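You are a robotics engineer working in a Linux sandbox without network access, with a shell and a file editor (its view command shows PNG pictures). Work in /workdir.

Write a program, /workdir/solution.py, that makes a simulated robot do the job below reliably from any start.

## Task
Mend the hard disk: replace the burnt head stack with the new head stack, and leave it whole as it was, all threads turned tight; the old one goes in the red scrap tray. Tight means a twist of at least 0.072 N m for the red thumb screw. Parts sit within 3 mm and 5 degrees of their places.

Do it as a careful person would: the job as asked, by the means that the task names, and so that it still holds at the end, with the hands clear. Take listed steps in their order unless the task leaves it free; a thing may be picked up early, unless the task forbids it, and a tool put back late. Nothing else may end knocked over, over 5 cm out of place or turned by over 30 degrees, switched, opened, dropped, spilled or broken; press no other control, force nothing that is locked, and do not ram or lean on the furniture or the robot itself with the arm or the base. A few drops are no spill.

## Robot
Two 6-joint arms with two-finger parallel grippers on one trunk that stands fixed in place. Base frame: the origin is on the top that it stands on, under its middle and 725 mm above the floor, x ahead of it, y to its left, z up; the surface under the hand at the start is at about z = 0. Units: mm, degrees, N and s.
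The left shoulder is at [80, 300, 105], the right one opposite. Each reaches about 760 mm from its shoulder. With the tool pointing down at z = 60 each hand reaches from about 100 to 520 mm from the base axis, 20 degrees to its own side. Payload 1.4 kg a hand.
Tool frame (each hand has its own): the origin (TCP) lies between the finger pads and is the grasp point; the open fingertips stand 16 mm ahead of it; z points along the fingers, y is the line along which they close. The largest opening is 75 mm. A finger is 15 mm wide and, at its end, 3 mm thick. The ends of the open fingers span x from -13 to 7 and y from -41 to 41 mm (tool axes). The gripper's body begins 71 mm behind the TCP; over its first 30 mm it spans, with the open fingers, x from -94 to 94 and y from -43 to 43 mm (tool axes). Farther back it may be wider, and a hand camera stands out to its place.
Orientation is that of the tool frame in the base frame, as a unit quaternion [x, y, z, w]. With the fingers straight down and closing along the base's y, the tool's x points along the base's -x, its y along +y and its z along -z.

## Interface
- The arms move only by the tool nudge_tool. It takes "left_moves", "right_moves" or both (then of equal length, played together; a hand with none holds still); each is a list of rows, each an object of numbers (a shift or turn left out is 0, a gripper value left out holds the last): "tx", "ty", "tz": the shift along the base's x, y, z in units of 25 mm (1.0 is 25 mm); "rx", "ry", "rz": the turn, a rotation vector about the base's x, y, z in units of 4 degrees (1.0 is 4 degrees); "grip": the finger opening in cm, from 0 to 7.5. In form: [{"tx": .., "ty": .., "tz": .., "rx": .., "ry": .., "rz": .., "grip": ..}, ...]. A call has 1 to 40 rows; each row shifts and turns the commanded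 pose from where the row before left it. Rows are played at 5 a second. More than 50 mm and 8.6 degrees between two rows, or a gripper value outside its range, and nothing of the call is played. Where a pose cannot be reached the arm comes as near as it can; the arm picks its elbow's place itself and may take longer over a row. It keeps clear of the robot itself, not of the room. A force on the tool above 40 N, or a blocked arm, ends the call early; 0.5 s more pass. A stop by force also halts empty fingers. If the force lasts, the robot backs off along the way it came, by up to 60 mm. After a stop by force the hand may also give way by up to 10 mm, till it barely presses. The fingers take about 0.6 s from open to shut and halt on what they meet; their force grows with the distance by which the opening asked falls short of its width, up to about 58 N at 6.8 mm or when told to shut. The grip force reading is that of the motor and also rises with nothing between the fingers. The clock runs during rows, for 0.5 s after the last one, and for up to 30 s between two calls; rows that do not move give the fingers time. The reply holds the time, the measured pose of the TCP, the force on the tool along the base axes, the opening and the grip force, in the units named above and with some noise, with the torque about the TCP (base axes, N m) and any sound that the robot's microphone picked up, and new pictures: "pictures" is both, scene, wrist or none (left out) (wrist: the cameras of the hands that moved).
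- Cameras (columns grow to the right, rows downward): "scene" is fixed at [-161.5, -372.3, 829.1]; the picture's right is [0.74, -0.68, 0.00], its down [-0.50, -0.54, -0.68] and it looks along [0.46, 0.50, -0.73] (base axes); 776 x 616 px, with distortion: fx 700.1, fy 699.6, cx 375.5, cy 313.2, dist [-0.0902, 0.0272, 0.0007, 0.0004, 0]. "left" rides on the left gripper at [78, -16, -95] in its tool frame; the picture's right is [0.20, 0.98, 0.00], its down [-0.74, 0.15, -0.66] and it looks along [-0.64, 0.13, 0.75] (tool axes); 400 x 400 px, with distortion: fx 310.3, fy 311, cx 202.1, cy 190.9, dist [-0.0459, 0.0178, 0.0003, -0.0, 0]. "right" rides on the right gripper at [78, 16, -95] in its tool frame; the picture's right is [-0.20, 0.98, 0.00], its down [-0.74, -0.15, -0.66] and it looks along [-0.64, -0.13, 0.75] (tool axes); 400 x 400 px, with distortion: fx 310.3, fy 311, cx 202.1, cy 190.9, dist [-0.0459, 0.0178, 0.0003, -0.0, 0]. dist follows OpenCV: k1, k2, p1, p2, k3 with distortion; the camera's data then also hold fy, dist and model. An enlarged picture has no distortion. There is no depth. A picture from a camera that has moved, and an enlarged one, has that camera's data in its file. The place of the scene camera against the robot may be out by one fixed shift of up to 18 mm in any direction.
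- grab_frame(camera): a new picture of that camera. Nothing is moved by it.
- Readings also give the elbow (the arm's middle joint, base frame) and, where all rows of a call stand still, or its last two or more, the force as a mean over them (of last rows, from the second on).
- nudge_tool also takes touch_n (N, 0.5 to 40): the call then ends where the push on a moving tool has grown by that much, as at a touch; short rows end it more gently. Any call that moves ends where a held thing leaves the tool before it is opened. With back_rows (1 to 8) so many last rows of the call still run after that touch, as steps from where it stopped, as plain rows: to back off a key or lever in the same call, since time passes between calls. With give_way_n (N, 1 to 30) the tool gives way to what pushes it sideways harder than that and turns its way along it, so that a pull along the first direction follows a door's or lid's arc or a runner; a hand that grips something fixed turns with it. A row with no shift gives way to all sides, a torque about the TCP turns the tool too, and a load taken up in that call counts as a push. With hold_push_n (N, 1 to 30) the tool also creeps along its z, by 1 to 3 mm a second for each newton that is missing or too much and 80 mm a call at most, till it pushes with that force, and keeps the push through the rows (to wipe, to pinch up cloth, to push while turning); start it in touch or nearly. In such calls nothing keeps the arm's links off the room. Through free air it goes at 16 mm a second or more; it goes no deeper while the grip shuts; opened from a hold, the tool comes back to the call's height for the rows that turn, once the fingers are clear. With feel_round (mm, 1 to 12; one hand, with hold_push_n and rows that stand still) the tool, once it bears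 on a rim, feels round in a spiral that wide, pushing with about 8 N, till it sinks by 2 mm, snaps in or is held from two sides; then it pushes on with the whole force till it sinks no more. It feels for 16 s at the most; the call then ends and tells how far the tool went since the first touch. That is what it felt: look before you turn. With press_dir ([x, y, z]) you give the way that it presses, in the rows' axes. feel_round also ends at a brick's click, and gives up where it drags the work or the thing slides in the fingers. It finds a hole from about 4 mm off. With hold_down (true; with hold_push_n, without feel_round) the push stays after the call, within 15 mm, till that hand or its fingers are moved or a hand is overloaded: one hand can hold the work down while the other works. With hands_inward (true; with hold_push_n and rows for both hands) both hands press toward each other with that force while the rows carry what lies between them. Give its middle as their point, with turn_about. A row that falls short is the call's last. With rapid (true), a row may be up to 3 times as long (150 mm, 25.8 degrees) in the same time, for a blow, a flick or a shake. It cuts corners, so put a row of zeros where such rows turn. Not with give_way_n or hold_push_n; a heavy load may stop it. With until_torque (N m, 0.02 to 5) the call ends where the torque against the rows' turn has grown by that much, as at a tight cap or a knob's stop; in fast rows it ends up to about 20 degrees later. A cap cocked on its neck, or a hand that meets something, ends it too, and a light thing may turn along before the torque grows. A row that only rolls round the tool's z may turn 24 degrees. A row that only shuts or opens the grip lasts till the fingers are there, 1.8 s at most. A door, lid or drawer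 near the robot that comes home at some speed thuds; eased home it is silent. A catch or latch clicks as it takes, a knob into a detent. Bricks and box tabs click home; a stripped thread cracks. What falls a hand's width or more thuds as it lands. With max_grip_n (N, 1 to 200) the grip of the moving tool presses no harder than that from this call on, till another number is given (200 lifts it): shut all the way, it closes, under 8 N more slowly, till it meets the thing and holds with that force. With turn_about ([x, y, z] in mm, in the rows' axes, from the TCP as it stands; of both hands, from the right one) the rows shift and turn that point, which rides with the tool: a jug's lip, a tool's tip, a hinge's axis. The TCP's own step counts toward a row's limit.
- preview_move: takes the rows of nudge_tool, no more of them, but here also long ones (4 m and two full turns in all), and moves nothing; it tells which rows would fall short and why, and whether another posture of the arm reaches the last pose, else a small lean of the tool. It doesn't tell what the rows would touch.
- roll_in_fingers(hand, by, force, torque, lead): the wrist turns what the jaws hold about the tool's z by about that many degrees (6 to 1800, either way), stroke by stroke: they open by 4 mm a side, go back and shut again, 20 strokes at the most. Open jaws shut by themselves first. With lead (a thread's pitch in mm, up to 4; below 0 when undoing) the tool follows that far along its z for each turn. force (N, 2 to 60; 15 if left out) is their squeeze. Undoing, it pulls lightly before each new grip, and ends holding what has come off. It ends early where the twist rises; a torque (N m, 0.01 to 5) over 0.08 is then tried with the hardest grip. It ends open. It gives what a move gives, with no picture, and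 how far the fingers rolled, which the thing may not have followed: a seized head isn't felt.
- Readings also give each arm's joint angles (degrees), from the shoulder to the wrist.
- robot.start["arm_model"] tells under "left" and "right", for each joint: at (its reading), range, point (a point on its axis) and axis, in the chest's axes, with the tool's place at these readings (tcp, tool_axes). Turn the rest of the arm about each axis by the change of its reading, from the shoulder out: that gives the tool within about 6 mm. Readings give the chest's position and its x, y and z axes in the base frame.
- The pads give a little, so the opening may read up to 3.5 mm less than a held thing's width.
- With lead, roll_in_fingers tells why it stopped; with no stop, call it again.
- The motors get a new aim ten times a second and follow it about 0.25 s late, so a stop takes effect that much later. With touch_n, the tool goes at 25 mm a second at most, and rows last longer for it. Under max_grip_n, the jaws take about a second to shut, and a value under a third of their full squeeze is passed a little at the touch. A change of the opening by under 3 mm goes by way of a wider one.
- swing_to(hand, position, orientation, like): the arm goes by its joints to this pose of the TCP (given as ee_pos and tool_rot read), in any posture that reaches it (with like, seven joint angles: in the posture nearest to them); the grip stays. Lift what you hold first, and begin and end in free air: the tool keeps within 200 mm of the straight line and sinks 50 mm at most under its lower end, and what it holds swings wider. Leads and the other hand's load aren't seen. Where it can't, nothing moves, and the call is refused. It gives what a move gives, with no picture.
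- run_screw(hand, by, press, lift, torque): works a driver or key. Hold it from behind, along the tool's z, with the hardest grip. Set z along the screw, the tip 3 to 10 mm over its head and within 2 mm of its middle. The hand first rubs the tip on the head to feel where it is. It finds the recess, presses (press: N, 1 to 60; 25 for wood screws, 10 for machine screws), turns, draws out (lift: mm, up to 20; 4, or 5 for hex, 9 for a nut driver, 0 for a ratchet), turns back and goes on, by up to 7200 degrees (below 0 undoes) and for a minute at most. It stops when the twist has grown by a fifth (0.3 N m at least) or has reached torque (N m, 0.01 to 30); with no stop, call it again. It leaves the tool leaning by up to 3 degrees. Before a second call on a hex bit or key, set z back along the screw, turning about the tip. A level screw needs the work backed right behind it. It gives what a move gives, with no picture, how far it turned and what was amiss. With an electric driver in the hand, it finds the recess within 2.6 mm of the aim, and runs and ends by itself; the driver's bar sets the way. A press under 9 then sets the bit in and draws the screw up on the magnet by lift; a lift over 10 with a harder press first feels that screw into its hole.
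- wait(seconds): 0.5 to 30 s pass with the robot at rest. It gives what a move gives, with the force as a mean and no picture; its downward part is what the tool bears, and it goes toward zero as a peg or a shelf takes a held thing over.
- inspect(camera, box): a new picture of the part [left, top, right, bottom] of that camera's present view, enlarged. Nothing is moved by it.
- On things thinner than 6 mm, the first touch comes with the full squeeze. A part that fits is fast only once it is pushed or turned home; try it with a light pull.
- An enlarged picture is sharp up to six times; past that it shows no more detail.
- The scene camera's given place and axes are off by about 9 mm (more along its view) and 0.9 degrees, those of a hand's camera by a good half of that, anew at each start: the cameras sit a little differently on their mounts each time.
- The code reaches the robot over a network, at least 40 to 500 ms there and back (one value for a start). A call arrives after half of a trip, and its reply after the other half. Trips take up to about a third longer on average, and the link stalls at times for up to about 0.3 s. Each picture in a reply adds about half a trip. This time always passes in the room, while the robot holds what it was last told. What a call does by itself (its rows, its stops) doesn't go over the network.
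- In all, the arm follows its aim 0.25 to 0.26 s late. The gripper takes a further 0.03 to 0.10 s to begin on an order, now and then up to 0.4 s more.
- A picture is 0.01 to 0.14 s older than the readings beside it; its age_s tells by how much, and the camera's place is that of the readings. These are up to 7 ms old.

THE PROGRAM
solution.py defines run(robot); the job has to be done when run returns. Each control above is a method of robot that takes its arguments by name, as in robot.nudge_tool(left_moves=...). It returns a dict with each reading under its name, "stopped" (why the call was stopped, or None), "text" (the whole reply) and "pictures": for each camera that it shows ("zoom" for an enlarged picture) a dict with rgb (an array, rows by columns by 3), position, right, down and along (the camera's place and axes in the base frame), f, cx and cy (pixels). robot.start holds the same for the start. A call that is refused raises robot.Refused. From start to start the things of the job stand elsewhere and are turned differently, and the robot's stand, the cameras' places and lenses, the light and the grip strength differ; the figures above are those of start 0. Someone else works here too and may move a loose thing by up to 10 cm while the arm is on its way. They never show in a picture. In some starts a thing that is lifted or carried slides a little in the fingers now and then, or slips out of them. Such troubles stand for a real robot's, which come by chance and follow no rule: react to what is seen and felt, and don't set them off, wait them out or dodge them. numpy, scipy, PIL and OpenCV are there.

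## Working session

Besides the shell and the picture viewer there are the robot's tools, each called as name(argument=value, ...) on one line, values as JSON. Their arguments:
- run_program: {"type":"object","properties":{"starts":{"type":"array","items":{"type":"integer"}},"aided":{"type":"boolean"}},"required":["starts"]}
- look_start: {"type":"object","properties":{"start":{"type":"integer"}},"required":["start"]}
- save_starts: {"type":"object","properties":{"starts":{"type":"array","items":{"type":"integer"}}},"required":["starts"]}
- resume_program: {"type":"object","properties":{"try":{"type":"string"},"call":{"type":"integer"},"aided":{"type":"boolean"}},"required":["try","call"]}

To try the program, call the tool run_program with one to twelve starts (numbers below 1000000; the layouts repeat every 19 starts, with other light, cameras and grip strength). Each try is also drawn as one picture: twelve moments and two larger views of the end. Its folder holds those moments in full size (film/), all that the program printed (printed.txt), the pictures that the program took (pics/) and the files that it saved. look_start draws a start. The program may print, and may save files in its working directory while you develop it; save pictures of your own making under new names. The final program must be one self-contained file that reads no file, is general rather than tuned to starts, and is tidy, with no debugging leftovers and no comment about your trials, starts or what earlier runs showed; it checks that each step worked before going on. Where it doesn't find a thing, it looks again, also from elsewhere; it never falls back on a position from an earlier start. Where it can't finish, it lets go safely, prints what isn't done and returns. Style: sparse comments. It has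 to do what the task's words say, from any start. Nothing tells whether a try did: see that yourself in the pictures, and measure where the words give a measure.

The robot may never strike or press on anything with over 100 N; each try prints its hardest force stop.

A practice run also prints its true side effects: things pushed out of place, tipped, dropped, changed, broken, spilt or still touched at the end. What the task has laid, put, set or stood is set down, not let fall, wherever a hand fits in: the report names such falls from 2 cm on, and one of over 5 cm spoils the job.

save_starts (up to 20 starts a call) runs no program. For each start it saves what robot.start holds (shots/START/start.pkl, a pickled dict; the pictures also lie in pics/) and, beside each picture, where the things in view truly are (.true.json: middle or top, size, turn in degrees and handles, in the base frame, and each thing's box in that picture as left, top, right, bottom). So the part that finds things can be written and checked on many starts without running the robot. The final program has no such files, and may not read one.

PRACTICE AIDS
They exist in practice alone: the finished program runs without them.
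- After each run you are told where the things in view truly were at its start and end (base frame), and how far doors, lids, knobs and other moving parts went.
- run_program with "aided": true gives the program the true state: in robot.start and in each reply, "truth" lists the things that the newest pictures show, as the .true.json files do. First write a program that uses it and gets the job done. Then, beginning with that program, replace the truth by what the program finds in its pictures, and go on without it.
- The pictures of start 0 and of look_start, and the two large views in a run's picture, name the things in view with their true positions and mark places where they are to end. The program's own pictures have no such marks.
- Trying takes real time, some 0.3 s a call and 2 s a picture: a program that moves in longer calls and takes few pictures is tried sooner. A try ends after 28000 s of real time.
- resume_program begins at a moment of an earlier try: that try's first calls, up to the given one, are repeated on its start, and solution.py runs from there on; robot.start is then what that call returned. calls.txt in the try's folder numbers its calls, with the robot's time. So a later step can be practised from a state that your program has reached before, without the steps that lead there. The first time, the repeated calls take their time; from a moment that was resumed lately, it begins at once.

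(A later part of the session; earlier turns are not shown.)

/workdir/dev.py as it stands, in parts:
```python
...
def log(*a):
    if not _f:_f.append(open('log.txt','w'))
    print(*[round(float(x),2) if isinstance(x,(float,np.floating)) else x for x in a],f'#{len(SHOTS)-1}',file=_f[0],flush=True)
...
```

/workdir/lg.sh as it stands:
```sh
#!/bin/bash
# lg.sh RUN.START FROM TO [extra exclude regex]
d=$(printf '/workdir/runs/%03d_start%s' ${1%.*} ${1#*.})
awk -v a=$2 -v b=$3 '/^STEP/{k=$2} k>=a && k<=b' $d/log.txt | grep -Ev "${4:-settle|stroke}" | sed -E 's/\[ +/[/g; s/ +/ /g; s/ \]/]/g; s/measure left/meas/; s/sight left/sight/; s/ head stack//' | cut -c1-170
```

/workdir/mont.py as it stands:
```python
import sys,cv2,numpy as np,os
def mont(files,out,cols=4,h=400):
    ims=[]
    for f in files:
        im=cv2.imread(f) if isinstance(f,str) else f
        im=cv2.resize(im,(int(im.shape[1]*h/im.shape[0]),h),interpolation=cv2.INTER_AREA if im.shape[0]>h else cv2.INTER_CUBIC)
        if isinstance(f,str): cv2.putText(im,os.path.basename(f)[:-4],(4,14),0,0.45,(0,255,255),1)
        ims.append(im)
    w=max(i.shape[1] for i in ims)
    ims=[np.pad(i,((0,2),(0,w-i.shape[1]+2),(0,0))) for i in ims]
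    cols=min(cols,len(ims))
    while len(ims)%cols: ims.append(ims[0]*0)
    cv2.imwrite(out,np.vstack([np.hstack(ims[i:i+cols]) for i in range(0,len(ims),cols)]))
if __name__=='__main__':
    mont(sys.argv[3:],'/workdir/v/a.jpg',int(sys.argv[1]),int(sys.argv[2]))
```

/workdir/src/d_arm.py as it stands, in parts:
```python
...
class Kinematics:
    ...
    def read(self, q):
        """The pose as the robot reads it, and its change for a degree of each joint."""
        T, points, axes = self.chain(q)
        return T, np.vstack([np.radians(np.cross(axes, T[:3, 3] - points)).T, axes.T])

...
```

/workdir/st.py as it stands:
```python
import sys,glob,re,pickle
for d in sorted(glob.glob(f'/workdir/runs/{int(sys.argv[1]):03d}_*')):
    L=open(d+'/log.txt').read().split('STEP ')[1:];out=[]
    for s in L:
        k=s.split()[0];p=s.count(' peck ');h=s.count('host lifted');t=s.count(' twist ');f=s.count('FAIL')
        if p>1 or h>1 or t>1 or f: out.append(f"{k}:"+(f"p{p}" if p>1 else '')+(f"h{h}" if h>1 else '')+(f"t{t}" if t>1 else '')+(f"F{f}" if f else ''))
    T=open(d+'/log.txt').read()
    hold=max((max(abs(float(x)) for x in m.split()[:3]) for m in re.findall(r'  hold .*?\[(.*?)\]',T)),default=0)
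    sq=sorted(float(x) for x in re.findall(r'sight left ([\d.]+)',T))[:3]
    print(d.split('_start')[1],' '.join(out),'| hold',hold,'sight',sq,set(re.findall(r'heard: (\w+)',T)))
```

run_program(starts=[262,263,264,265,266,267,268,269,270,271,272,273])

```text
start 262: the program ran to its end; ended at 1737 s after 844 calls; force stops 0; side effects: none; picture: runs/048_start262/film.png
truly, at the start (base frame, mm): new head stack middle [320.0, -153.0, 7.0], turned 75.0 degrees; hard disk cover middle [260.0, 0.0, 32.0], turned -90.0 degrees; red thumb screw middle [194.0, 44.0, 34.0], turned -90.0 degrees; red thumb screw middle [194.0, -43.0, 34.0], turned -90.0 degrees; red thumb screw middle [326.0, -44.0, 34.0], turned -90.0 degrees; red scrap tray top [395.0, 160.0, 4.0], turned -90.0 degrees; slim laptop drive middle [415.0, -350.0, 23.0], turned -90.0 degrees; drive rest middle [415.0, -350.0, 9.0], turned -90.0 degrees; red scrap tray middle [395.0, 160.0, 12.0], turned -90.0 degrees; yellow shock pad middle [410.0, -445.0, 3.0], turned -96.0 degrees; orange sealing frame middle [252.0, -355.0, 7.0], turned -88.0 degrees; screw holder middle [290.0, 165.0, 6.0], turned -90.0 degrees; head stack stand middle [208.0, 165.0, 12.0], turned -90.0 degrees; bridge board middle [390.0, -520.0, 8.0], turned -85.0 degrees; rugged case shell middle [260.0, -520.0, 23.0], turned -90.0 degrees; portable drive leaflet middle [584.0, -520.0, 133.0], turned -90.0 degrees
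truly, at the end (base frame, mm): hard disk cover middle [261.0, 0.0, 32.0], turned -90.0 degrees; red thumb screw middle [194.0, 44.0, 34.0], turned -1.0 degrees; red thumb screw middle [326.0, 43.0, 34.0], turned -33.0 degrees; red thumb screw middle [194.0, -43.0, 34.0], turned 60.0 degrees; red thumb screw middle [326.0, -44.0, 34.0], turned 62.0 degrees; burnt head stack middle [395.0, 156.0, 11.0], turned -68.0 degrees; red scrap tray top [395.0, 160.0, 4.0], turned -90.0 degrees; rugged case shell middle [260.0, -520.0, 23.0], turned -90.0 degrees; bridge board middle [390.0, -520.0, 8.0], turned -85.0 degrees; yellow shock pad middle [410.0, -445.0, 3.0], turned -96.0 degrees; rugged case lid middle [252.0, -685.0, 6.0], turned -92.0 degrees; orange sealing frame middle [252.0, -355.0, 7.0], turned -88.0 degrees; folded teal t-shirt middle [224.0, 578.0, 29.0], turned -89.0 degrees; slim laptop drive middle [415.0, -350.0, 23.0], turned -90.0 degrees; drive rest middle [415.0, -350.0, 9.0], turned -90.0 degrees; portable drive leaflet middle [584.0, -520.0, 133.0], turned -90.0 degrees
The disk is mended.

start 263: the program ran to its end; ended at 1826 s after 863 calls; force stops 0; side effects: none; picture: runs/048_start263/film.png
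truly, at the start (base frame, mm): new head stack middle [125.0, 29.0, 7.0], turned -30.0 degrees; hard disk cover middle [310.0, 50.0, 32.0], turned -90.0 degrees; red thumb screw middle [244.0, 94.0, 34.0], turned -90.0 degrees; red thumb screw middle [376.0, 93.0, 34.0], turned -90.0 degrees; red thumb screw middle [244.0, 7.0, 34.0], turned -90.0 degrees; red thumb screw middle [376.0, 6.0, 34.0], turned -90.0 degrees; red scrap tray top [445.0, 210.0, 4.0], turned -90.0 degrees; slim laptop drive middle [465.0, -300.0, 23.0], turned -90.0 degrees; red scrap tray middle [445.0, 210.0, 12.0], turned -90.0 degrees; screw holder middle [340.0, 215.0, 6.0], turned -90.0 degrees; orange sealing frame middle [302.0, -305.0, 7.0], turned -88.0 degrees; yellow shock pad middle [460.0, -395.0, 3.0], turned -96.0 degrees; head stack stand middle [258.0, 215.0, 12.0], turned -90.0 degrees; bridge board middle [440.0, -470.0, 8.0], turned -85.0 degrees; rugged case shell middle [310.0, -470.0, 23.0], turned -90.0 degrees; hard disk body middle [310.0, 50.0, 17.0], turned -90.0 degrees
truly, at the end (base frame, mm): hard disk cover middle [311.0, 50.0, 32.0], turned -90.0 degrees; red thumb screw middle [244.0, 94.0, 34.0], turned -35.0 degrees; red thumb screw middle [376.0, 93.0, 34.0], turned -32.0 degrees; red thumb screw middle [244.0, 7.0, 34.0], turned 45.0 degrees; red thumb screw middle [376.0, 6.0, 34.0], turned 67.0 degrees; burnt head stack middle [441.0, 208.0, 11.0], turned -70.0 degrees; red scrap tray top [445.0, 210.0, 4.0], turned -90.0 degrees; rugged case shell middle [310.0, -470.0, 23.0], turned -90.0 degrees; folded teal t-shirt middle [274.0, 628.0, 29.0], turned -89.0 degrees; folded teal t-shirt middle [281.0, 631.0, 9.0], turned -91.0 degrees; rugged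 case lid middle [302.0, -635.0, 6.0], turned -92.0 degrees; bridge board middle [440.0, -470.0, 8.0], turned -85.0 degrees; portable drive leaflet middle [634.0, -470.0, 133.0], turned -90.0 degrees; screw holder middle [338.0, 215.0, 6.0], turned -89.0 degrees; head stack stand middle [258.0, 215.0, 12.0], turned -90.0 degrees; red scrap tray middle [445.0, 210.0, 12.0], turned -90.0 degrees
The disk is mended.

start 264: the program ran to its end; ended at 1892 s after 894 calls; force stops 0; side effects: none; picture: runs/048_start264/film.png
truly, at the start (base frame, mm): new head stack middle [130.0, 192.0, 9.0], turned -112.0 degrees; hard disk cover middle [260.0, 0.0, 32.0], turned -90.0 degrees; red thumb screw middle [194.0, 44.0, 34.0], turned -90.0 degrees; red thumb screw middle [326.0, 43.0, 34.0], turned -90.0 degrees; red thumb screw middle [194.0, -43.0, 34.0], turned -90.0 degrees; red thumb screw middle [326.0, -44.0, 34.0], turned -90.0 degrees; red scrap tray top [395.0, 160.0, 4.0], turned -90.0 degrees; slim laptop drive middle [415.0, -350.0, 23.0], turned -90.0 degrees; red scrap tray middle [395.0, 160.0, 12.0], turned -90.0 degrees; yellow shock pad middle [410.0, -445.0, 3.0], turned -96.0 degrees; orange sealing frame middle [252.0, -355.0, 7.0], turned -88.0 degrees; screw holder middle [290.0, 165.0, 6.0], turned -90.0 degrees; hard disk leaflet middle [571.0, 98.0, 133.0], turned -92.0 degrees; portable drive leaflet middle [584.0, -520.0, 133.0], turned -90.0 degrees; head stack stand middle [167.0, 143.0, 12.0], turned -95.0 degrees; hard disk body middle [260.0, 0.0, 17.0], turned -90.0 degrees
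truly, at the end (base frame, mm): hard disk cover middle [260.0, 0.0, 32.0], turned -90.0 degrees; red thumb screw middle [194.0, 44.0, 34.0], turned 0.0 degrees; red thumb screw middle [326.0, 43.0, 34.0], turned -32.0 degrees; red thumb screw middle [194.0, -43.0, 34.0], turned 59.0 degrees; red thumb screw middle [326.0, -44.0, 34.0], turned 62.0 degrees; burnt head stack middle [395.0, 157.0, 11.0], turned -69.0 degrees; red scrap tray top [395.0, 160.0, 4.0], turned -90.0 degrees; rugged case shell middle [260.0, -520.0, 23.0], turned -90.0 degrees; folded teal t-shirt middle [224.0, 578.0, 29.0], turned -89.0 degrees; folded teal t-shirt middle [231.0, 581.0, 9.0], turned -91.0 degrees; bridge board middle [390.0, -520.0, 8.0], turned -85.0 degrees; yellow shock pad middle [410.0, -445.0, 3.0], turned -96.0 degrees; rugged case lid middle [252.0, -685.0, 6.0], turned -92.0 degrees; orange sealing frame middle [252.0, -355.0, 7.0], turned -88.0 degrees; slim laptop drive middle [415.0, -350.0, 23.0], turned -90.0 degrees; portable drive leaflet middle [584.0, -520.0, 133.0], turned -90.0 degrees
The disk is mended.

start 265: the program ran to its end; ended at 1919 s after 804 calls; force stops 0; side effects: none; picture: runs/048_start265/film.png
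truly, at the start (base frame, mm): new head stack middle [115.0, 84.0, 7.0], turned 45.0 degrees; hard disk cover middle [260.0, 100.0, 32.0], turned -90.0 degrees; red thumb screw middle [194.0, 144.0, 34.0], turned -90.0 degrees; red thumb screw middle [326.0, 143.0, 34.0], turned -90.0 degrees; red thumb screw middle [194.0, 57.0, 34.0], turned -90.0 degrees; red thumb screw middle [326.0, 56.0, 34.0], turned -90.0 degrees; red scrap tray top [395.0, 260.0, 4.0], turned -90.0 degrees; slim laptop drive middle [415.0, -250.0, 23.0], turned -90.0 degrees; red scrap tray middle [395.0, 260.0, 12.0], turned -90.0 degrees; yellow shock pad middle [410.0, -345.0, 3.0], turned -96.0 degrees; screw holder middle [290.0, 265.0, 6.0], turned -90.0 degrees; bridge board middle [390.0, -420.0, 8.0], turned -85.0 degrees; orange sealing frame middle [252.0, -255.0, 7.0], turned -88.0 degrees; rugged case shell middle [260.0, -420.0, 23.0], turned -90.0 degrees; head stack stand middle [208.0, 265.0, 12.0], turned -90.0 degrees; portable drive leaflet middle [584.0, -420.0, 133.0], turned -90.0 degrees
truly, at the end (base frame, mm): hard disk cover middle [261.0, 100.0, 32.0], turned -90.0 degrees; red thumb screw middle [194.0, 144.0, 34.0], turned -11.0 degrees; red thumb screw middle [326.0, 143.0, 34.0], turned -35.0 degrees; red thumb screw middle [194.0, 57.0, 34.0], turned 49.0 degrees; red thumb screw middle [326.0, 56.0, 34.0], turned 67.0 degrees; burnt head stack middle [394.0, 258.0, 11.0], turned -69.0 degrees; red scrap tray top [395.0, 260.0, 4.0], turned -90.0 degrees; rugged case lid middle [252.0, -585.0, 6.0], turned -92.0 degrees; rugged case shell middle [260.0, -420.0, 23.0], turned -90.0 degrees; folded teal t-shirt middle [224.0, 678.0, 29.0], turned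 -89.0 degrees; bridge board middle [390.0, -420.0, 8.0], turned -85.0 degrees; folded teal t-shirt middle [231.0, 681.0, 9.0], turned -91.0 degrees; yellow shock pad middle [410.0, -345.0, 3.0], turned -96.0 degrees; screw holder middle [289.0, 265.0, 6.0], turned -89.0 degrees; portable drive leaflet middle [584.0, -420.0, 133.0], turned -90.0 degrees; head stack stand middle [208.0, 265.0, 12.0], turned -90.0 degrees
The disk is mended.

start 266: the program ran to its end; ended at 1951 s after 898 calls; force stops 0; side effects: none; picture: runs/048_start266/film.png
truly, at the start (base frame, mm): new head stack middle [102.0, 44.0, 7.0], turned 82.0 degrees; hard disk cover middle [260.0, 0.0, 32.0], turned -90.0 degrees; red thumb screw middle [194.0, 44.0, 34.0], turned -90.0 degrees; red thumb screw middle [326.0, 43.0, 34.0], turned -90.0 degrees; red thumb screw middle [194.0, -43.0, 34.0], turned -90.0 degrees; red thumb screw middle [326.0, -44.0, 34.0], turned -90.0 degrees; red scrap tray top [395.0, 160.0, 4.0], turned -90.0 degrees; slim laptop drive middle [415.0, -350.0, 23.0], turned -90.0 degrees; drive rest middle [415.0, -350.0, 9.0], turned -90.0 degrees; red scrap tray middle [395.0, 160.0, 12.0], turned -90.0 degrees; yellow shock pad middle [410.0, -445.0, 3.0], turned -96.0 degrees; orange sealing frame middle [252.0, -355.0, 7.0], turned -88.0 degrees; screw holder middle [290.0, 165.0, 6.0], turned -90.0 degrees; head stack stand middle [208.0, 165.0, 12.0], turned -90.0 degrees; bridge board middle [390.0, -520.0, 8.0], turned -85.0 degrees; rugged case shell middle [260.0, -520.0, 23.0], turned -90.0 degrees
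truly, at the end (base frame, mm): hard disk cover middle [260.0, 0.0, 32.0], turned -90.0 degrees; red thumb screw middle [194.0, 44.0, 34.0], turned 2.0 degrees; red thumb screw middle [326.0, 43.0, 34.0], turned -31.0 degrees; red thumb screw middle [194.0, -43.0, 34.0], turned 55.0 degrees; red thumb screw middle [326.0, -44.0, 34.0], turned 63.0 degrees; burnt head stack middle [396.0, 153.0, 11.0], turned -70.0 degrees; red scrap tray top [395.0, 160.0, 4.0], turned -90.0 degrees; rugged case shell middle [260.0, -520.0, 23.0], turned -90.0 degrees; bridge board middle [390.0, -520.0, 8.0], turned -85.0 degrees; yellow shock pad middle [410.0, -445.0, 3.0], turned -96.0 degrees; rugged case lid middle [252.0, -685.0, 6.0], turned -92.0 degrees; orange sealing frame middle [252.0, -355.0, 7.0], turned -88.0 degrees; slim laptop drive middle [415.0, -350.0, 23.0], turned -90.0 degrees; drive rest middle [415.0, -350.0, 9.0], turned -90.0 degrees; portable drive leaflet middle [584.0, -520.0, 133.0], turned -90.0 degrees
Trouble in the step 'fit the magnet': the magnet is not seen where it was.
Trouble in the step 'fit the cover': the fingers did not close on the cover.
The disk is mended.

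start 267: the program ran to its end; ended at 2049 s after 930 calls; force stops 0; side effects: none; picture: runs/048_start267/film.png
truly, at the start (base frame, mm): new head stack middle [314.0, 104.0, 7.0], turned -176.0 degrees; hard disk cover middle [310.0, 0.0, 32.0], turned -90.0 degrees; red thumb screw middle [244.0, 44.0, 34.0], turned -90.0 degrees; red thumb screw middle [376.0, 43.0, 34.0], turned -90.0 degrees; red thumb screw middle [244.0, -43.0, 34.0], turned -90.0 degrees; red thumb screw middle [376.0, -44.0, 34.0], turned -90.0 degrees; red scrap tray top [445.0, 160.0, 4.0], turned -90.0 degrees; slim laptop drive middle [465.0, -350.0, 23.0], turned -90.0 degrees; orange sealing frame middle [302.0, -355.0, 7.0], turned -88.0 degrees; screw holder middle [340.0, 165.0, 6.0], turned -90.0 degrees; red scrap tray middle [445.0, 160.0, 12.0], turned -90.0 degrees; yellow shock pad middle [460.0, -445.0, 3.0], turned -96.0 degrees; head stack stand middle [258.0, 165.0, 12.0], turned -90.0 degrees; bridge board middle [440.0, -520.0, 8.0], turned -85.0 degrees; hard disk leaflet middle [629.0, 80.0, 133.0], turned -90.0 degrees; hard disk body middle [310.0, 0.0, 17.0], turned -90.0 degrees
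truly, at the end (base frame, mm): hard disk cover middle [311.0, 0.0, 32.0], turned -90.0 degrees; red thumb screw middle [244.0, 44.0, 34.0], turned -11.0 degrees; red thumb screw middle [376.0, 43.0, 34.0], turned -39.0 degrees; red thumb screw middle [244.0, -43.0, 34.0], turned 46.0 degrees; red thumb screw middle [376.0, -44.0, 34.0], turned 63.0 degrees; burnt head stack middle [442.0, 157.0, 11.0], turned -69.0 degrees; red scrap tray top [445.0, 160.0, 4.0], turned -90.0 degrees; folded teal t-shirt middle [274.0, 578.0, 29.0], turned -89.0 degrees; folded teal t-shirt middle [281.0, 581.0, 9.0], turned -91.0 degrees; rugged case shell middle [310.0, -520.0, 23.0], turned -90.0 degrees; bridge board middle [440.0, -520.0, 8.0], turned -85.0 degrees; orange sealing frame middle [302.0, -355.0, 7.0], turned -88.0 degrees; yellow shock pad middle [460.0, -445.0, 3.0], turned -96.0 degrees; rugged case lid middle [302.0, -685.0, 6.0], turned -92.0 degrees; slim laptop drive middle [465.0, -350.0, 23.0], turned -90.0 degrees; portable drive leaflet middle [634.0, -520.0, 133.0], turned -90.0 degrees
Trouble in the step 'fit the new head stack': the new head stack is not seen where it was.
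The disk is mended.

start 268: the program ran to its end; ended at 1994 s after 946 calls; force stops 0; side effects: none; picture: runs/048_start268/film.png
truly, at the start (base frame, mm): new head stack middle [90.0, 79.0, 12.0], turned 1.0 degrees; hard disk cover middle [260.0, 0.0, 32.0], turned -90.0 degrees; red thumb screw middle [194.0, 44.0, 34.0], turned -90.0 degrees; red thumb screw middle [326.0, 43.0, 34.0], turned -90.0 degrees; red thumb screw middle [194.0, -43.0, 34.0], turned -90.0 degrees; red thumb screw middle [326.0, -44.0, 34.0], turned -90.0 degrees; red scrap tray top [403.0, 46.0, 4.0], turned -95.0 degrees; slim laptop drive middle [415.0, -350.0, 23.0], turned -90.0 degrees; drive rest middle [415.0, -350.0, 9.0], turned -90.0 degrees; yellow shock pad middle [410.0, -445.0, 3.0], turned -96.0 degrees; orange sealing frame middle [252.0, -355.0, 7.0], turned -88.0 degrees; screw holder middle [290.0, 165.0, 6.0], turned -90.0 degrees; bridge board middle [390.0, -520.0, 8.0], turned -85.0 degrees; red scrap tray middle [403.0, 46.0, 12.0], turned -95.0 degrees; rugged case shell middle [260.0, -520.0, 23.0], turned -90.0 degrees; portable drive leaflet middle [584.0, -520.0, 133.0], turned -90.0 degrees
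truly, at the end (base frame, mm): hard disk cover middle [260.0, 0.0, 32.0], turned -90.0 degrees; red thumb screw middle [194.0, 44.0, 34.0], turned -2.0 degrees; red thumb screw middle [326.0, 44.0, 34.0], turned -28.0 degrees; red thumb screw middle [194.0, -43.0, 34.0], turned 57.0 degrees; red thumb screw middle [326.0, -43.0, 34.0], turned 64.0 degrees; burnt head stack middle [402.0, 43.0, 11.0], turned -74.0 degrees; red scrap tray top [403.0, 46.0, 4.0], turned -95.0 degrees; rugged case shell middle [260.0, -520.0, 23.0], turned -90.0 degrees; bridge board middle [390.0, -520.0, 8.0], turned -85.0 degrees; yellow shock pad middle [410.0, -445.0, 3.0], turned -96.0 degrees; rugged case lid middle [252.0, -685.0, 6.0], turned -92.0 degrees; orange sealing frame middle [252.0, -355.0, 7.0], turned -88.0 degrees; folded teal t-shirt middle [224.0, 578.0, 29.0], turned -89.0 degrees; slim laptop drive middle [415.0, -350.0, 23.0], turned -90.0 degrees; drive rest middle [415.0, -350.0, 9.0], turned -90.0 degrees; portable drive leaflet middle [584.0, -520.0, 133.0], turned -90.0 degrees
The disk is mended.

start 269: the program ran to its end; ended at 1695 s after 796 calls; force stops 0; side effects: none; picture: runs/048_start269/film.png
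truly, at the start (base frame, mm): new head stack middle [267.0, -53.0, 7.0], turned -31.0 degrees; hard disk cover middle [260.0, 100.0, 32.0], turned -90.0 degrees; red thumb screw middle [194.0, 144.0, 34.0], turned -90.0 degrees; red thumb screw middle [326.0, 143.0, 34.0], turned -90.0 degrees; red thumb screw middle [194.0, 57.0, 34.0], turned -90.0 degrees; red thumb screw middle [326.0, 56.0, 34.0], turned -90.0 degrees; red scrap tray top [419.0, 122.0, 4.0], turned 93.0 degrees; slim laptop drive middle [415.0, -250.0, 23.0], turned -90.0 degrees; yellow shock pad middle [410.0, -345.0, 3.0], turned -96.0 degrees; screw holder middle [290.0, 265.0, 6.0], turned -90.0 degrees; bridge board middle [390.0, -420.0, 8.0], turned -85.0 degrees; orange sealing frame middle [252.0, -255.0, 7.0], turned -88.0 degrees; red scrap tray middle [419.0, 122.0, 12.0], turned 93.0 degrees; rugged case shell middle [260.0, -420.0, 23.0], turned -90.0 degrees; head stack stand middle [208.0, 265.0, 12.0], turned -90.0 degrees; portable drive leaflet middle [584.0, -420.0, 133.0], turned -90.0 degrees
truly, at the end (base frame, mm): hard disk cover middle [260.0, 100.0, 32.0], turned -90.0 degrees; red thumb screw middle [194.0, 144.0, 34.0], turned -9.0 degrees; red thumb screw middle [326.0, 143.0, 34.0], turned -41.0 degrees; red thumb screw middle [194.0, 57.0, 34.0], turned 55.0 degrees; red thumb screw middle [326.0, 56.0, 34.0], turned 69.0 degrees; burnt head stack middle [416.0, 121.0, 11.0], turned -66.0 degrees; red scrap tray top [419.0, 122.0, 4.0], turned 93.0 degrees; rugged case lid middle [252.0, -585.0, 6.0], turned -92.0 degrees; rugged case shell middle [260.0, -420.0, 23.0], turned -90.0 degrees; folded teal t-shirt middle [224.0, 678.0, 29.0], turned -89.0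 degrees; bridge board middle [390.0, -420.0, 8.0], turned -85.0 degrees; folded teal t-shirt middle [231.0, 681.0, 9.0], turned -91.0 degrees; yellow shock pad middle [410.0, -345.0, 3.0], turned -96.0 degrees; screw holder middle [288.0, 263.0, 6.0], turned -89.0 degrees; portable drive leaflet middle [584.0, -420.0, 133.0], turned -90.0 degrees; head stack stand middle [208.0, 265.0, 12.0], turned -90.0 degrees
The disk is mended.

start 270: the program ran to its end; ended at 1768 s after 870 calls; force stops 0; side effects: none; picture: runs/048_start270/film.png
truly, at the start (base frame, mm): new head stack middle [121.0, 87.0, 7.0], turned -134.0 degrees; hard disk cover middle [310.0, 50.0, 32.0], turned -90.0 degrees; red thumb screw middle [244.0, 94.0, 34.0], turned -90.0 degrees; red thumb screw middle [376.0, 93.0, 34.0], turned -90.0 degrees; red thumb screw middle [244.0, 7.0, 34.0], turned -90.0 degrees; red thumb screw middle [376.0, 6.0, 34.0], turned -90.0 degrees; red scrap tray top [445.0, 210.0, 4.0], turned -90.0 degrees; slim laptop drive middle [465.0, -300.0, 23.0], turned -90.0 degrees; red scrap tray middle [445.0, 210.0, 12.0], turned -90.0 degrees; screw holder middle [340.0, 215.0, 6.0], turned -90.0 degrees; orange sealing frame middle [302.0, -305.0, 7.0], turned -88.0 degrees; yellow shock pad middle [460.0, -395.0, 3.0], turned -96.0 degrees; head stack stand middle [258.0, 215.0, 12.0], turned -90.0 degrees; bridge board middle [440.0, -470.0, 8.0], turned -85.0 degrees; rugged case shell middle [310.0, -470.0, 23.0], turned -90.0 degrees; hard disk body middle [310.0, 50.0, 17.0], turned -90.0 degrees
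truly, at the end (base frame, mm): hard disk cover middle [310.0, 50.0, 32.0], turned -90.0 degrees; red thumb screw middle [244.0, 94.0, 34.0], turned -34.0 degrees; red thumb screw middle [376.0, 94.0, 34.0], turned -26.0 degrees; red thumb screw middle [244.0, 7.0, 34.0], turned 59.0 degrees; red thumb screw middle [376.0, 7.0, 34.0], turned -109.0 degrees; burnt head stack middle [443.0, 209.0, 11.0], turned -69.0 degrees; red scrap tray top [445.0, 210.0, 4.0], turned -90.0 degrees; folded teal t-shirt middle [274.0, 628.0, 29.0], turned -89.0 degrees; rugged case shell middle [310.0, -470.0, 23.0], turned -90.0 degrees; folded teal t-shirt middle [281.0, 631.0, 9.0], turned -91.0 degrees; rugged case lid middle [302.0, -635.0, 6.0], turned -92.0 degrees; bridge board middle [440.0, -470.0, 8.0], turned -85.0 degrees; orange sealing frame middle [302.0, -305.0, 7.0], turned -88.0 degrees; slim laptop drive middle [465.0, -300.0, 23.0], turned -90.0 degrees; portable drive leaflet middle [634.0, -470.0, 133.0], turned -90.0 degrees; screw holder middle [339.0, 216.0, 6.0], turned -90.0 degrees
The disk is mended.

start 271: the program ran to its end; ended at 1968 s after 832 calls; force stops 0; side effects: none; picture: runs/048_start271/film.png
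truly, at the start (base frame, mm): new head stack middle [118.0, 5.0, 7.0], turned 165.0 degrees; hard disk cover middle [310.0, 50.0, 32.0], turned -90.0 degrees; red thumb screw middle [244.0, 94.0, 34.0], turned -90.0 degrees; red thumb screw middle [376.0, 93.0, 34.0], turned -90.0 degrees; red thumb screw middle [244.0, 7.0, 34.0], turned -90.0 degrees; red thumb screw middle [376.0, 6.0, 34.0], turned -90.0 degrees; red scrap tray top [445.0, 210.0, 4.0], turned -90.0 degrees; slim laptop drive middle [465.0, -300.0, 23.0], turned -90.0 degrees; red scrap tray middle [445.0, 210.0, 12.0], turned -90.0 degrees; screw holder middle [340.0, 215.0, 6.0], turned -90.0 degrees; orange sealing frame middle [302.0, -305.0, 7.0], turned -88.0 degrees; yellow shock pad middle [460.0, -395.0, 3.0], turned -96.0 degrees; head stack stand middle [258.0, 215.0, 12.0], turned -90.0 degrees; bridge board middle [440.0, -470.0, 8.0], turned -85.0 degrees; rugged case shell middle [310.0, -470.0, 23.0], turned -90.0 degrees; hard disk body middle [310.0, 50.0, 17.0], turned -90.0 degrees
truly, at the end (base frame, mm): hard disk cover middle [310.0, 50.0, 32.0], turned -90.0 degrees; red thumb screw middle [244.0, 94.0, 34.0], turned -5.0 degrees; red thumb screw middle [376.0, 94.0, 34.0], turned -38.0 degrees; red thumb screw middle [244.0, 7.0, 34.0], turned 54.0 degrees; red thumb screw middle [376.0, 7.0, 34.0], turned 65.0 degrees; burnt head stack middle [442.0, 208.0, 11.0], turned -69.0 degrees; red scrap tray top [445.0, 210.0, 4.0], turned -90.0 degrees; rugged case shell middle [310.0, -470.0, 23.0], turned -90.0 degrees; folded teal t-shirt middle [274.0, 628.0, 29.0], turned -89.0 degrees; folded teal t-shirt middle [281.0, 631.0, 9.0], turned -91.0 degrees; rugged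 case lid middle [302.0, -635.0, 6.0], turned -92.0 degrees; bridge board middle [440.0, -470.0, 8.0], turned -85.0 degrees; orange sealing frame middle [302.0, -305.0, 7.0], turned -88.0 degrees; slim laptop drive middle [465.0, -300.0, 23.0], turned -90.0 degrees; portable drive leaflet middle [634.0, -470.0, 133.0], turned -90.0 degrees; screw holder middle [338.0, 215.0, 6.0], turned -89.0 degrees
The disk is mended.

start 272: the program ran to its end; ended at 1823 s after 919 calls; force stops 0; side effects: none; picture: runs/048_start272/film.png
truly, at the start (base frame, mm): new head stack middle [290.0, -95.0, 7.0], turned 11.0 degrees; hard disk cover middle [210.0, 0.0, 32.0], turned -90.0 degrees; red thumb screw middle [144.0, 44.0, 34.0], turned -90.0 degrees; red thumb screw middle [276.0, 43.0, 34.0], turned -90.0 degrees; red thumb screw middle [144.0, -43.0, 34.0], turned -90.0 degrees; red thumb screw middle [276.0, -44.0, 34.0], turned -90.0 degrees; red scrap tray top [345.0, 160.0, 4.0], turned -90.0 degrees; slim laptop drive middle [365.0, -350.0, 23.0], turned -90.0 degrees; red scrap tray middle [345.0, 160.0, 12.0], turned -90.0 degrees; yellow shock pad middle [360.0, -445.0, 3.0], turned -96.0 degrees; screw holder middle [240.0, 165.0, 6.0], turned -90.0 degrees; orange sealing frame middle [202.0, -355.0, 7.0], turned -88.0 degrees; portable drive leaflet middle [534.0, -520.0, 133.0], turned -90.0 degrees; hard disk leaflet middle [517.0, 25.0, 133.0], turned -90.0 degrees; head stack stand middle [158.0, 165.0, 12.0], turned -90.0 degrees; hard disk body middle [210.0, 0.0, 17.0], turned -90.0 degrees
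truly, at the end (base frame, mm): hard disk cover middle [210.0, 0.0, 32.0], turned -90.0 degrees; red thumb screw middle [144.0, 44.0, 34.0], turned -1.0 degrees; red thumb screw middle [276.0, 43.0, 34.0], turned -40.0 degrees; red thumb screw middle [144.0, -43.0, 34.0], turned 54.0 degrees; red thumb screw middle [276.0, -44.0, 34.0], turned 54.0 degrees; burnt head stack middle [345.0, 157.0, 11.0], turned -69.0 degrees; red scrap tray top [345.0, 160.0, 4.0], turned -90.0 degrees; bridge board middle [340.0, -520.0, 8.0], turned -85.0 degrees; rugged case shell middle [210.0, -520.0, 23.0], turned -90.0 degrees; yellow shock pad middle [360.0, -445.0, 3.0], turned -96.0 degrees; folded teal t-shirt middle [174.0, 578.0, 29.0], turned -89.0 degrees; folded teal t-shirt middle [181.0, 581.0, 9.0], turned -91.0 degrees; rugged case lid middle [202.0, -685.0, 6.0], turned -92.0 degrees; slim laptop drive middle [365.0, -350.0, 23.0], turned -90.0 degrees; portable drive leaflet middle [534.0, -520.0, 133.0], turned -90.0 degrees; orange sealing frame middle [202.0, -355.0, 7.0], turned -88.0 degrees
The disk is mended.

start 273: the program ran to its end; ended at 1849 s after 923 calls; force stops 0; side effects: none; picture: runs/048_start273/film.png
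truly, at the start (base frame, mm): new head stack middle [278.0, 132.0, 13.0], turned -90.0 degrees; hard disk cover middle [260.0, 0.0, 32.0], turned -90.0 degrees; red thumb screw middle [194.0, 44.0, 34.0], turned -90.0 degrees; red thumb screw middle [326.0, 43.0, 34.0], turned -90.0 degrees; red thumb screw middle [194.0, -43.0, 34.0], turned -90.0 degrees; red thumb screw middle [326.0, -44.0, 34.0], turned -90.0 degrees; red scrap tray top [395.0, 160.0, 4.0], turned -90.0 degrees; slim laptop drive middle [415.0, -350.0, 23.0], turned -90.0 degrees; red scrap tray middle [395.0, 160.0, 12.0], turned -90.0 degrees; yellow shock pad middle [410.0, -445.0, 3.0], turned -96.0 degrees; orange sealing frame middle [252.0, -355.0, 7.0], turned -88.0 degrees; screw holder middle [299.0, 156.0, 6.0], turned -87.0 degrees; head stack stand middle [208.0, 165.0, 12.0], turned -90.0 degrees; bridge board middle [390.0, -520.0, 8.0], turned -85.0 degrees; rugged case shell middle [260.0, -520.0, 23.0], turned -90.0 degrees; portable drive leaflet middle [584.0, -520.0, 133.0], turned -90.0 degrees
truly, at the end (base frame, mm): hard disk cover middle [261.0, 0.0, 32.0], turned -90.0 degrees; red thumb screw middle [194.0, 44.0, 34.0], turned 4.0 degrees; red thumb screw middle [326.0, 43.0, 34.0], turned -35.0 degrees; red thumb screw middle [194.0, -43.0, 34.0], turned 58.0 degrees; red thumb screw middle [326.0, -44.0, 34.0], turned 34.0 degrees; burnt head stack middle [397.0, 156.0, 11.0], turned -69.0 degrees; red scrap tray top [395.0, 160.0, 4.0], turned -90.0 degrees; rugged case shell middle [260.0, -520.0, 23.0], turned -90.0 degrees; folded teal t-shirt middle [224.0, 578.0, 29.0], turned -89.0 degrees; folded teal t-shirt middle [231.0, 581.0, 9.0], turned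 -91.0 degrees; bridge board middle [390.0, -520.0, 8.0], turned -85.0 degrees; yellow shock pad middle [410.0, -445.0, 3.0], turned -96.0 degrees; rugged case lid middle [252.0, -685.0, 6.0], turned -92.0 degrees; orange sealing frame middle [252.0, -355.0, 7.0], turned -88.0 degrees; slim laptop drive middle [415.0, -350.0, 23.0], turned -90.0 degrees; portable drive leaflet middle [584.0, -520.0, 133.0], turned -90.0 degrees
Trouble in the step 'fit the cover': stopped in row 8 (left hand): the held thing left the tool; the commanded pose is now the measured one.
The disk is mended.
```

```bash
cd /workdir; cp -r src src_048; ./lg.sh 48.266 11 12 | cut -c1-200; echo; ./lg.sh 48.273 12 12 | cut -c1-200; python3 st.py 48
```

```text
STEP 11 fit the magnet calls 453 clock None #130
 meas magnet 1.0 98 [-0.84 0.55 -0.4 -0.67 -0.71 -0.36] #131
 meas magnet 0.0 2 [0.59 -0.1 -0.33 -0.02 0.01 -0.1] #132
FAIL fit the magnet the magnet is not seen where it was #132
 meas magnet 0.06 16 [16.22 14.1 15.36 10.99 13.44 -7.18] #133
 spot magnet [(0.77, [386.0, 58.0]), (0.71, [388.0, 63.0]), (0.67, [387.0, 57.0]), (0.66, [389.0, 65.0]), (0.66, [388.0, 63.0])] #134
 meas magnet 0.95 73 [-0.64 0.15 0.3 0.08 -0.09 -1.55] #135
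 meas tray 0.87 75 [0.09 2.77 1.58 -0.66 0.27 0.86] #136
ways magnet 12 #136
place left [0. 0. 10. 18.82 -0. 179.01] to [195. -105.] 67.98 0.0 #137
 meas magnet 0.92 102 [1.41 -0.35 0.19 -0.07 0.12 0.12] #138
 meas magnet 0.92 108 [0.29 -0.05 0.1 -0.06 -0.21 -0.05] #139
 meas magnet 0.9 106 [-0.23 0.43 -0.19 -0.06 -0.07 0.25] #140
 close magnet 41.5 40.8 46.0 [-0.12 -0.2 9.51] #140
 hold magnet 0.98 115 [0.01 -0.19 0.13 -0.08 -0.22 -0.17] 40.8 #141
 hold magnet 0.94 112 [0. -0.01 -0.01 -0.02 -0.07 0.01] 40.8 #142
 down [0.53 -0.03 -0.57] #142
 meas magnet 0.95 108 [-0.19 -0.2 0.54 0.08 0.36 -0.13] #143
 meas magnet 0.95 101 [-0.99 1.46 0.03 -0.19 -0.24 -0.41] #144
 meas magnet 0.98 140 [0.96 -1.1 0.29 0.03 0.45 0.43] #145
 meas magnet 0.98 148 [0.33 -0.33 0.01 0.02 0.02 -0.08] #146
 meas magnet 0.99 152 [-0.89 1.16 -0.1 -0. -0.09 -0.21] #147
 close magnet 41.5 40.8 46.1 [0.81 -0.34 10.44] #147
 hold magnet 0.96 124 [0.37 -0.34 0.15 -0.01 -0.47 0.19] 40.8 #148
 hold magnet 1.0 129 [0.07 -0. 0.01 0. -0.21 0.11] 40.8 #149
 sight 0.86 153 [-0.8 -0.59 -0.01 -0.01 0.24 -0.23] #150
 hold magnet 1.0 129 [0.05 0.03 0.03 0.03 -0.02 -0.1] 40.8 #151
 sight 0.81 149 [0.25 0.21 0. 0.07 0.2 -0.13] #152
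 peck [0. 0. 0.] [0.08 0.48 1.19 0.24 -0.55 -0.08] -3.81 #152
 hold magnet 0.96 124 [0.03 -0.01 0.02 0.01 0.02 -0.03] 40.8 #153
 home [0.12 -0.07 1.21 -0.42 0.13 -0.06] #153
 push 4 [0.29 0.27 0.81 -0.39 -0. -0.09] #153
 *** heard: snap #153
 push 8 [0.58 0.65 -0.8 -0.25 -0.15 -0.18] #153
 push 12 [0.41 1.26 -1.35 -0.15 -0.22 -0.25] #153
 sight 0.89 140 [0.36 0.15 -0.4 0.09 0.01 -0.01] #154
 meas magnet 0.95 139 [0.43 -0.39 0.34 0.13 0.42 -0.03] #155
seated magnet [0.36 0.03 0.17 -0.15 0.42 -0.17] #155
STEP 12 fit the cover calls 534 clock None #155
 meas cover 0.95 290 [-1.33 -2.52 1.58 -0.24 -0.26 -0.16] #156
 meas cover 0.94 304 [-0.16 2.21 0.15 -0. -0.08 0.16] #157
 meas cover 0.93 301 [0.78 -0.31 -0.64 -0.1 -0.04 0.05] #158
 meas cover 0.91 290 [-1.5 0.01 -0.88 0.16 0.13 -0.16] #159
 close cover 18.0 24.8 38.8 [0.24 0.76 26.21] #159
FAIL fit the cover the fingers did not close on the cover #159
 meas cover 0.93 271 [0.93 0.54 -0.02 0.01 -0.05 0.22] #160
 meas cover 0.94 316 [-0.96 -0.66 -0.96 0.03 -0.11 -0.1] #161
 meas cover 0.93 302 [-0.75 0.05 -0.53 0.04 0.11 -0.11] #162
 meas cover 0.9 280 [0.43 -0.1 -0.01 0.01 -0.03 -0.04] #163
 close cover 18.0 17.0 40.3 [0.43 1.7 29.56] #163
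 hold cover 0.99 307 [0.44 -0.24 -0.09 -0.03 0.03 0.07] 17.0 #164
 hold cover 0.98 306 [0.03 -0.08 0.03 -0.34 -0.02 0.06] 17.0 #165
 hold cover 0.99 307 [-0.01 -0.04 -0.01 -0.05 0. -0.] 17.0 #166
 peck [0. 0. 0.] [-0.08 -0.26 7.66 0.57 0.71 -0.07] -7.34 #166
 hold cover 0.98 306 [-0.02 0.01 -0. -0.08 0.03 -0.02] 17.0 #167
 home [-0.12 -0.47 0.35 -0.34 -0.05 -0.12] #167
 sight 0.95 314 [0. -0.26 -0.07 0.05 -0.07 -0.25] #168
 meas cover 0.94 313 [0.11 0.5 -0.4 0.36 0.06 0.02] #169
seated cover [-0.01 0.03 -0.05 0.01 0.01 -0.1] #169

STEP 12 fit the cover calls 505 clock None #148
 meas cover 0.89 305 [0.35 0.29 0.19 0.22 -0.08 0.03] #149
 meas cover 0.89 338 [-0.58 -0.68 -0.87 0.01 0.01 0.02] #150
 meas cover 0.87 330 [-0.16 -0.01 0.06 0.04 0.08 -0.14] #151
 meas cover 0.84 309 [0.01 0.13 -0.42 0.07 -0.03 -0.01] #152
 close cover 18.0 17.1 40.0 [-0.55 1.15 30.56] #152
 hold cover 0.96 368 [-0.34 0.84 -11.89 -0.41 -0.28 -0.12] 16.7 #153
 *** stopped stopped in row 8 (left hand): the held thing left the tool; the commanded pose is now the measured one #153
FAIL fit the cover stopped in row 8 (left hand): the held thing left the tool; the commanded pose is now the measured one #153
 meas cover 0.96 269 [3.55 31.3 -1.15 7.98 -0.12 -2.08] #154
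ways cover 13 #154
place right [0. 0. 27.5 0. 0. 0.] to [105. -90.] 88.9 0.0 #155
 measure right cover 0.7 216 [1.55 0.05 -0.76 -0.1 -0.38 0.26] #156
 measure right cover 0.74 226 [-0.43 -0.18 0.62 0.06 0.16 -0.22] #157
 measure right cover 0.71 216 [-0.53 0.13 -0.07 0.02 0.01 0.1] #158
 close cover 18.0 17.1 39.5 [1.26 -0.13 27.76] #158
 hold cover 0.77 213 [0.29 -0.29 0.33 0.01 -0.06 0.04] 17.1 #159
 hold cover 0.82 228 [0.03 -0.08 -0.05 -0.05 -0.06 0.08] 17.1 #160
 down [-0.58 1.3 -1.41] #160
 measure right cover 0.79 241 [0.52 0.49 0.63 -0.07 -0.96 0.02] #161
 meas cover 0.81 319 [-1.63 -1.63 -0.68 -0.05 0.19 0.24] #162
 meas cover 0.92 347 [-0.17 -0.28 -0.61 0.3 -0.07 0.02] #163
 meas cover 0.84 319 [0.51 0.24 -0.14 0.03 -0.16 -0.06] #164
 meas cover 0.83 304 [-0.73 0.13 -0.13 0.08 0.14 0.] #165
 close cover 18.0 17.1 39.5 [-0.57 0.82 28.77] #165
 hold cover 0.91 331 [-0.57 -0. 0.06 -0.07 -0.1 -0.09] 17.1 #166
 hold cover 0.95 346 [0.02 0.08 0. 0.02 -0.06 0.02] 17.1 #167
 hold cover 0.97 351 [0.01 -0.01 0. 0.01 -0.02 -0.01] 17.1 #168
 peck [0. 0. 0.] [0. -0.28 9.79 0.29 0.37 -0.14] -5.21 #168
 hold cover 0.98 355 [0.11 -0.01 0.02 -0.01 -0.24 -0.03] 17.1 #169
 home [0.02 -0.42 -0.24 0.12 -0.01 -0.03] #169
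 sight 0.96 366 [0.34 0.26 -0.21 0.06 0.07 0.02] #170
 meas cover 0.96 364 [-0. 0.46 0.24 -0.11 0.05 0.02] #171
seated cover [0.02 0.04 -0. 0.01 0.03 -0.01] #171
262 13:p2 | hold 0.97 sight [0.74, 0.74, 0.83] {'pop', 'snap'}
263 11:p2 | hold 0.89 sight [0.71, 0.73, 0.73] {'pop', 'snap'}
264 10:p2 11:p2 | hold 0.94 sight [0.74, 0.8, 0.81] {'pop', 'snap'}
265  | hold 0.81 sight [0.72, 0.75, 0.79] {'pop', 'snap'}
266 11:F1 12:F1 | hold 1.0 sight [0.75, 0.75, 0.8] {'pop', 'snap'}
267 10:F1 | hold 1.54 sight [0.69, 0.72, 0.72] {'pop', 'snap'}
268  | hold 1.0 sight [0.54, 0.55, 0.69] {'pop', 'snap'}
269  | hold 0.67 sight [0.71, 0.75, 0.82] {'pop', 'snap'}
270  | hold 0.81 sight [0.7, 0.73, 0.74] {'pop', 'snap'}
271  | hold 0.83 sight [0.7, 0.71, 0.71] {'pop', 'snap'}
272 10:p4 | hold 1.06 sight [0.71, 0.82, 0.83] {'pop', 'snap'}
273 12:F1 | hold 11.89 sight [0.72, 0.8, 0.81] {'pop', 'snap'}
```

```bash
cd /workdir && for r in 047 048; do grep -h " close cover" runs/${r}_*/log.txt | sed 's/[][]//g' | awk '{printf "%s ",$8}'; echo; done; python3 - <<'E'
import glob,re
for f in sorted(glob.glob('runs/0[2-4]*/log.txt')):
    L=open(f).read().split('\n')
    for i,l in enumerate(L):
        m=re.match(r'\s*hold (.*?) ([\d.]+) (\d+) \[(.*?)\] ([\d.]+)',l)
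        if m:
            v=[float(x) for x in m.group(4).split()]
            if max(map(abs,v[:3]))>3 or max(map(abs,v[3:5]))>8: print(f[5:-8],' '.join(l.split()))
        if 'left the tool' in l or 'thud' in l: print(f[5:-8],'   ',l[:90])
E
./lg.sh 48.273 12 12 xxx | sed -n 1,20p; grep -n -A25 "^STEP 12" runs/048_start273/log.txt | cut -c1-150
```

```text
27.19 28.02 27.93 27.76 27.1 27.86 28.2 28.39 27.45 27.69 27.56 28.02 28.02 27.38 26.88 27.37 28.5 28.32 27.54 27.47 27.19 28.71 27.13 
28.08 28.13 27.54 28.25 28. 29.97 28.55 28.29 27.99 26.21 29.56 27.96 28.39 27.79 28.36 27.92 27.99 27.98 28.1 28.08 27.84 27.92 27.85 27.85 30.56 27.76 28.77 
024_start11        *** stopped stopped in row 10 (left hand): the held thing left the tool; the commanded 
024_start11     FAIL take out screw 4 stopped in row 10 (left hand): the held thing left the tool; the com
024_start11        *** stopped stopped in row 12 (left hand): the held thing left the tool; the commanded 
024_start11     FAIL take out screw 4 stopped in row 12 (left hand): the held thing left the tool; the com
024_start7 hold new head stack 0.94 132 [ -0.12 -7.09 -1.42 -12.48 -0.17 -3.76] 14.0 #28
024_start8 hold new head stack 0.66 71 [ 9.61 -2.74 -5.33 -8.23 -40.6 5.96] 12.0 #28
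029_start10004        *** stopped stopped in row 12 (left hand): the held thing left the tool; the commanded 
029_start10004     FAIL fit and tighten screw 2 stopped in row 12 (left hand): the held thing left the tool; 
029_start10004        *** stopped stopped in row 11 (left hand): the held thing left the tool; the commanded 
029_start10004     FAIL fit and tighten screw 2 stopped in row 11 (left hand): the held thing left the tool; 
029_start10004        *** stopped stopped in row 11 (left hand): the held thing left the tool; the commanded 
029_start10004     FAIL fit and tighten screw 2 stopped in row 11 (left hand): the held thing left the tool; 
029_start4056        *** stopped stopped in row 12 (left hand): the held thing left the tool; the commanded 
029_start4056     FAIL take off the cover stopped in row 12 (left hand): the held thing left the tool; the c
029_start5012        *** stopped stopped in row 14 (left hand): the held thing left the tool; the commanded 
029_start5012     FAIL fit and tighten screw 1 stopped in row 14 (left hand): the held thing left the tool; 
045_start228 hold new head stack 0.88 146 [ -0.12 -1.59 1.09 -11.38 3.85 -2.93] 6.8 #12
048_start273 hold cover 0.96 368 [ -0.34 0.84 -11.89 -0.41 -0.28 -0.12] 16.7 #153
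048_start273        *** stopped stopped in row 8 (left hand): the held thing left the tool; the commanded p
048_start273     FAIL fit the cover stopped in row 8 (left hand): the held thing left the tool; the command
STEP 12 fit the cover calls 505 clock None #148
 meas cover 0.89 305 [0.35 0.29 0.19 0.22 -0.08 0.03] #149
 meas cover 0.89 338 [-0.58 -0.68 -0.87 0.01 0.01 0.02] #150
 meas cover 0.87 330 [-0.16 -0.01 0.06 0.04 0.08 -0.14] #151
 settle [0. 4.39 0. 0.29 -0.06 -0.03] -0.03 #151
 meas cover 0.84 309 [0.01 0.13 -0.42 0.07 -0.03 -0.01] #152
 settle [0. 1.64 0. -0.65 -0.07 -0.03] -0.04 #152
 settle [0. 1.34 0. -0.87 0.14 -0.03] -0.03 #152
 settle [0. -1.73 0. -0.64 -0.22 -0.03] -0.04 #152
 settle [0. -1.37 0. -0.67 0.09 -0.03] -0.04 #152
 settle [0. -1.21 0. -0.5 0.45 -0.02] -0.02 #152
 settle [0. -0.97 0. -0.3 0.54 -0.02] -0.03 #152
 settle [0. -0.66 0. -0.47 0.28 -0.03] -0.03 #152
 close cover 18.0 17.1 40.0 [-0.55 1.15 30.56] #152
 hold cover 0.96 368 [-0.34 0.84 -11.89 -0.41 -0.28 -0.12] 16.7 #153
 *** stopped stopped in row 8 (left hand): the held thing left the tool; the commanded pose is now the measured one #153
FAIL fit the cover stopped in row 8 (left hand): the held thing left the tool; the commanded pose is now the measured one #153
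 meas cover 0.96 269 [3.55 31.3 -1.15 7.98 -0.12 -2.08] #154
ways cover 13 #154
place right [0. 0. 27.5 0. 0. 0.] to [105. -90.] 88.9 0.0 #155
340:STEP 12 fit the cover calls 505 clock None #148
341-  measure left cover 0.89 305 [ 0.35  0.29  0.19  0.22 -0.08  0.03] #149
342-  measure left cover 0.89 338 [-0.58 -0.68 -0.87  0.01  0.01  0.02] #150
343-  measure left cover 0.87 330 [-0.16 -0.01  0.06  0.04  0.08 -0.14] #151
344-   settle [ 0.    4.39  0.    0.29 -0.06 -0.03] -0.03 #151
345-  measure left cover 0.84 309 [ 0.01  0.13 -0.42  0.07 -0.03 -0.01] #152
346-   settle [ 0.    1.64  0.   -0.65 -0.07 -0.03] -0.04 #152
347-   settle [ 0.    1.34  0.   -0.87  0.14 -0.03] -0.03 #152
348-   settle [ 0.   -1.73  0.   -0.64 -0.22 -0.03] -0.04 #152
349-   settle [ 0.   -1.37  0.   -0.67  0.09 -0.03] -0.04 #152
350-   settle [ 0.   -1.21  0.   -0.5   0.45 -0.02] -0.02 #152
351-   settle [ 0.   -0.97  0.   -0.3   0.54 -0.02] -0.03 #152
352-   settle [ 0.   -0.66  0.   -0.47  0.28 -0.03] -0.03 #152
353- close cover 18.0 17.1 40.0 [-0.55  1.15 30.56] #152
354-  hold cover 0.96 368 [ -0.34   0.84 -11.89  -0.41  -0.28  -0.12] 16.7 #153
355-   *** stopped stopped in row 8 (left hand): the held thing left the tool; the commanded pose is now the measured one #153
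356-FAIL fit the cover stopped in row 8 (left hand): the held thing left the tool; the commanded pose is now the measured one #153
357-  measure left cover 0.96 269 [ 3.55 31.3  -1.15  7.98 -0.12 -2.08] #154
358-ways cover 13 #154
359-place right [ 0.   0.  27.5  0.   0.   0. ] to [105. -90.] 88.9 0.0 #155
360-  measure right cover 0.7 216 [ 1.55  0.05 -0.76 -0.1  -0.38  0.26] #156
361-  measure right cover 0.74 226 [-0.43 -0.18  0.62  0.06  0.16 -0.22] #157
362-   settle [ 0.    3.93  0.   -0.9  -0.62 -0.03] -0.04 #157
363-   settle [ 0.    3.99  0.   -0.89 -0.2  -0.06] -0.07 #157
364-   settle [ 0.    4.07  0.   -1.01 -0.06 -0.03] -0.04 #157
365-   settle [ 0.    3.88  0.   -0.18  0.65  0.06] 0.08 #157
```

```bash
cd /workdir && python3 sh.py 4 450 48.273 152 153 154 155 2>&1 | tail -3
```

```text
(no output)
```

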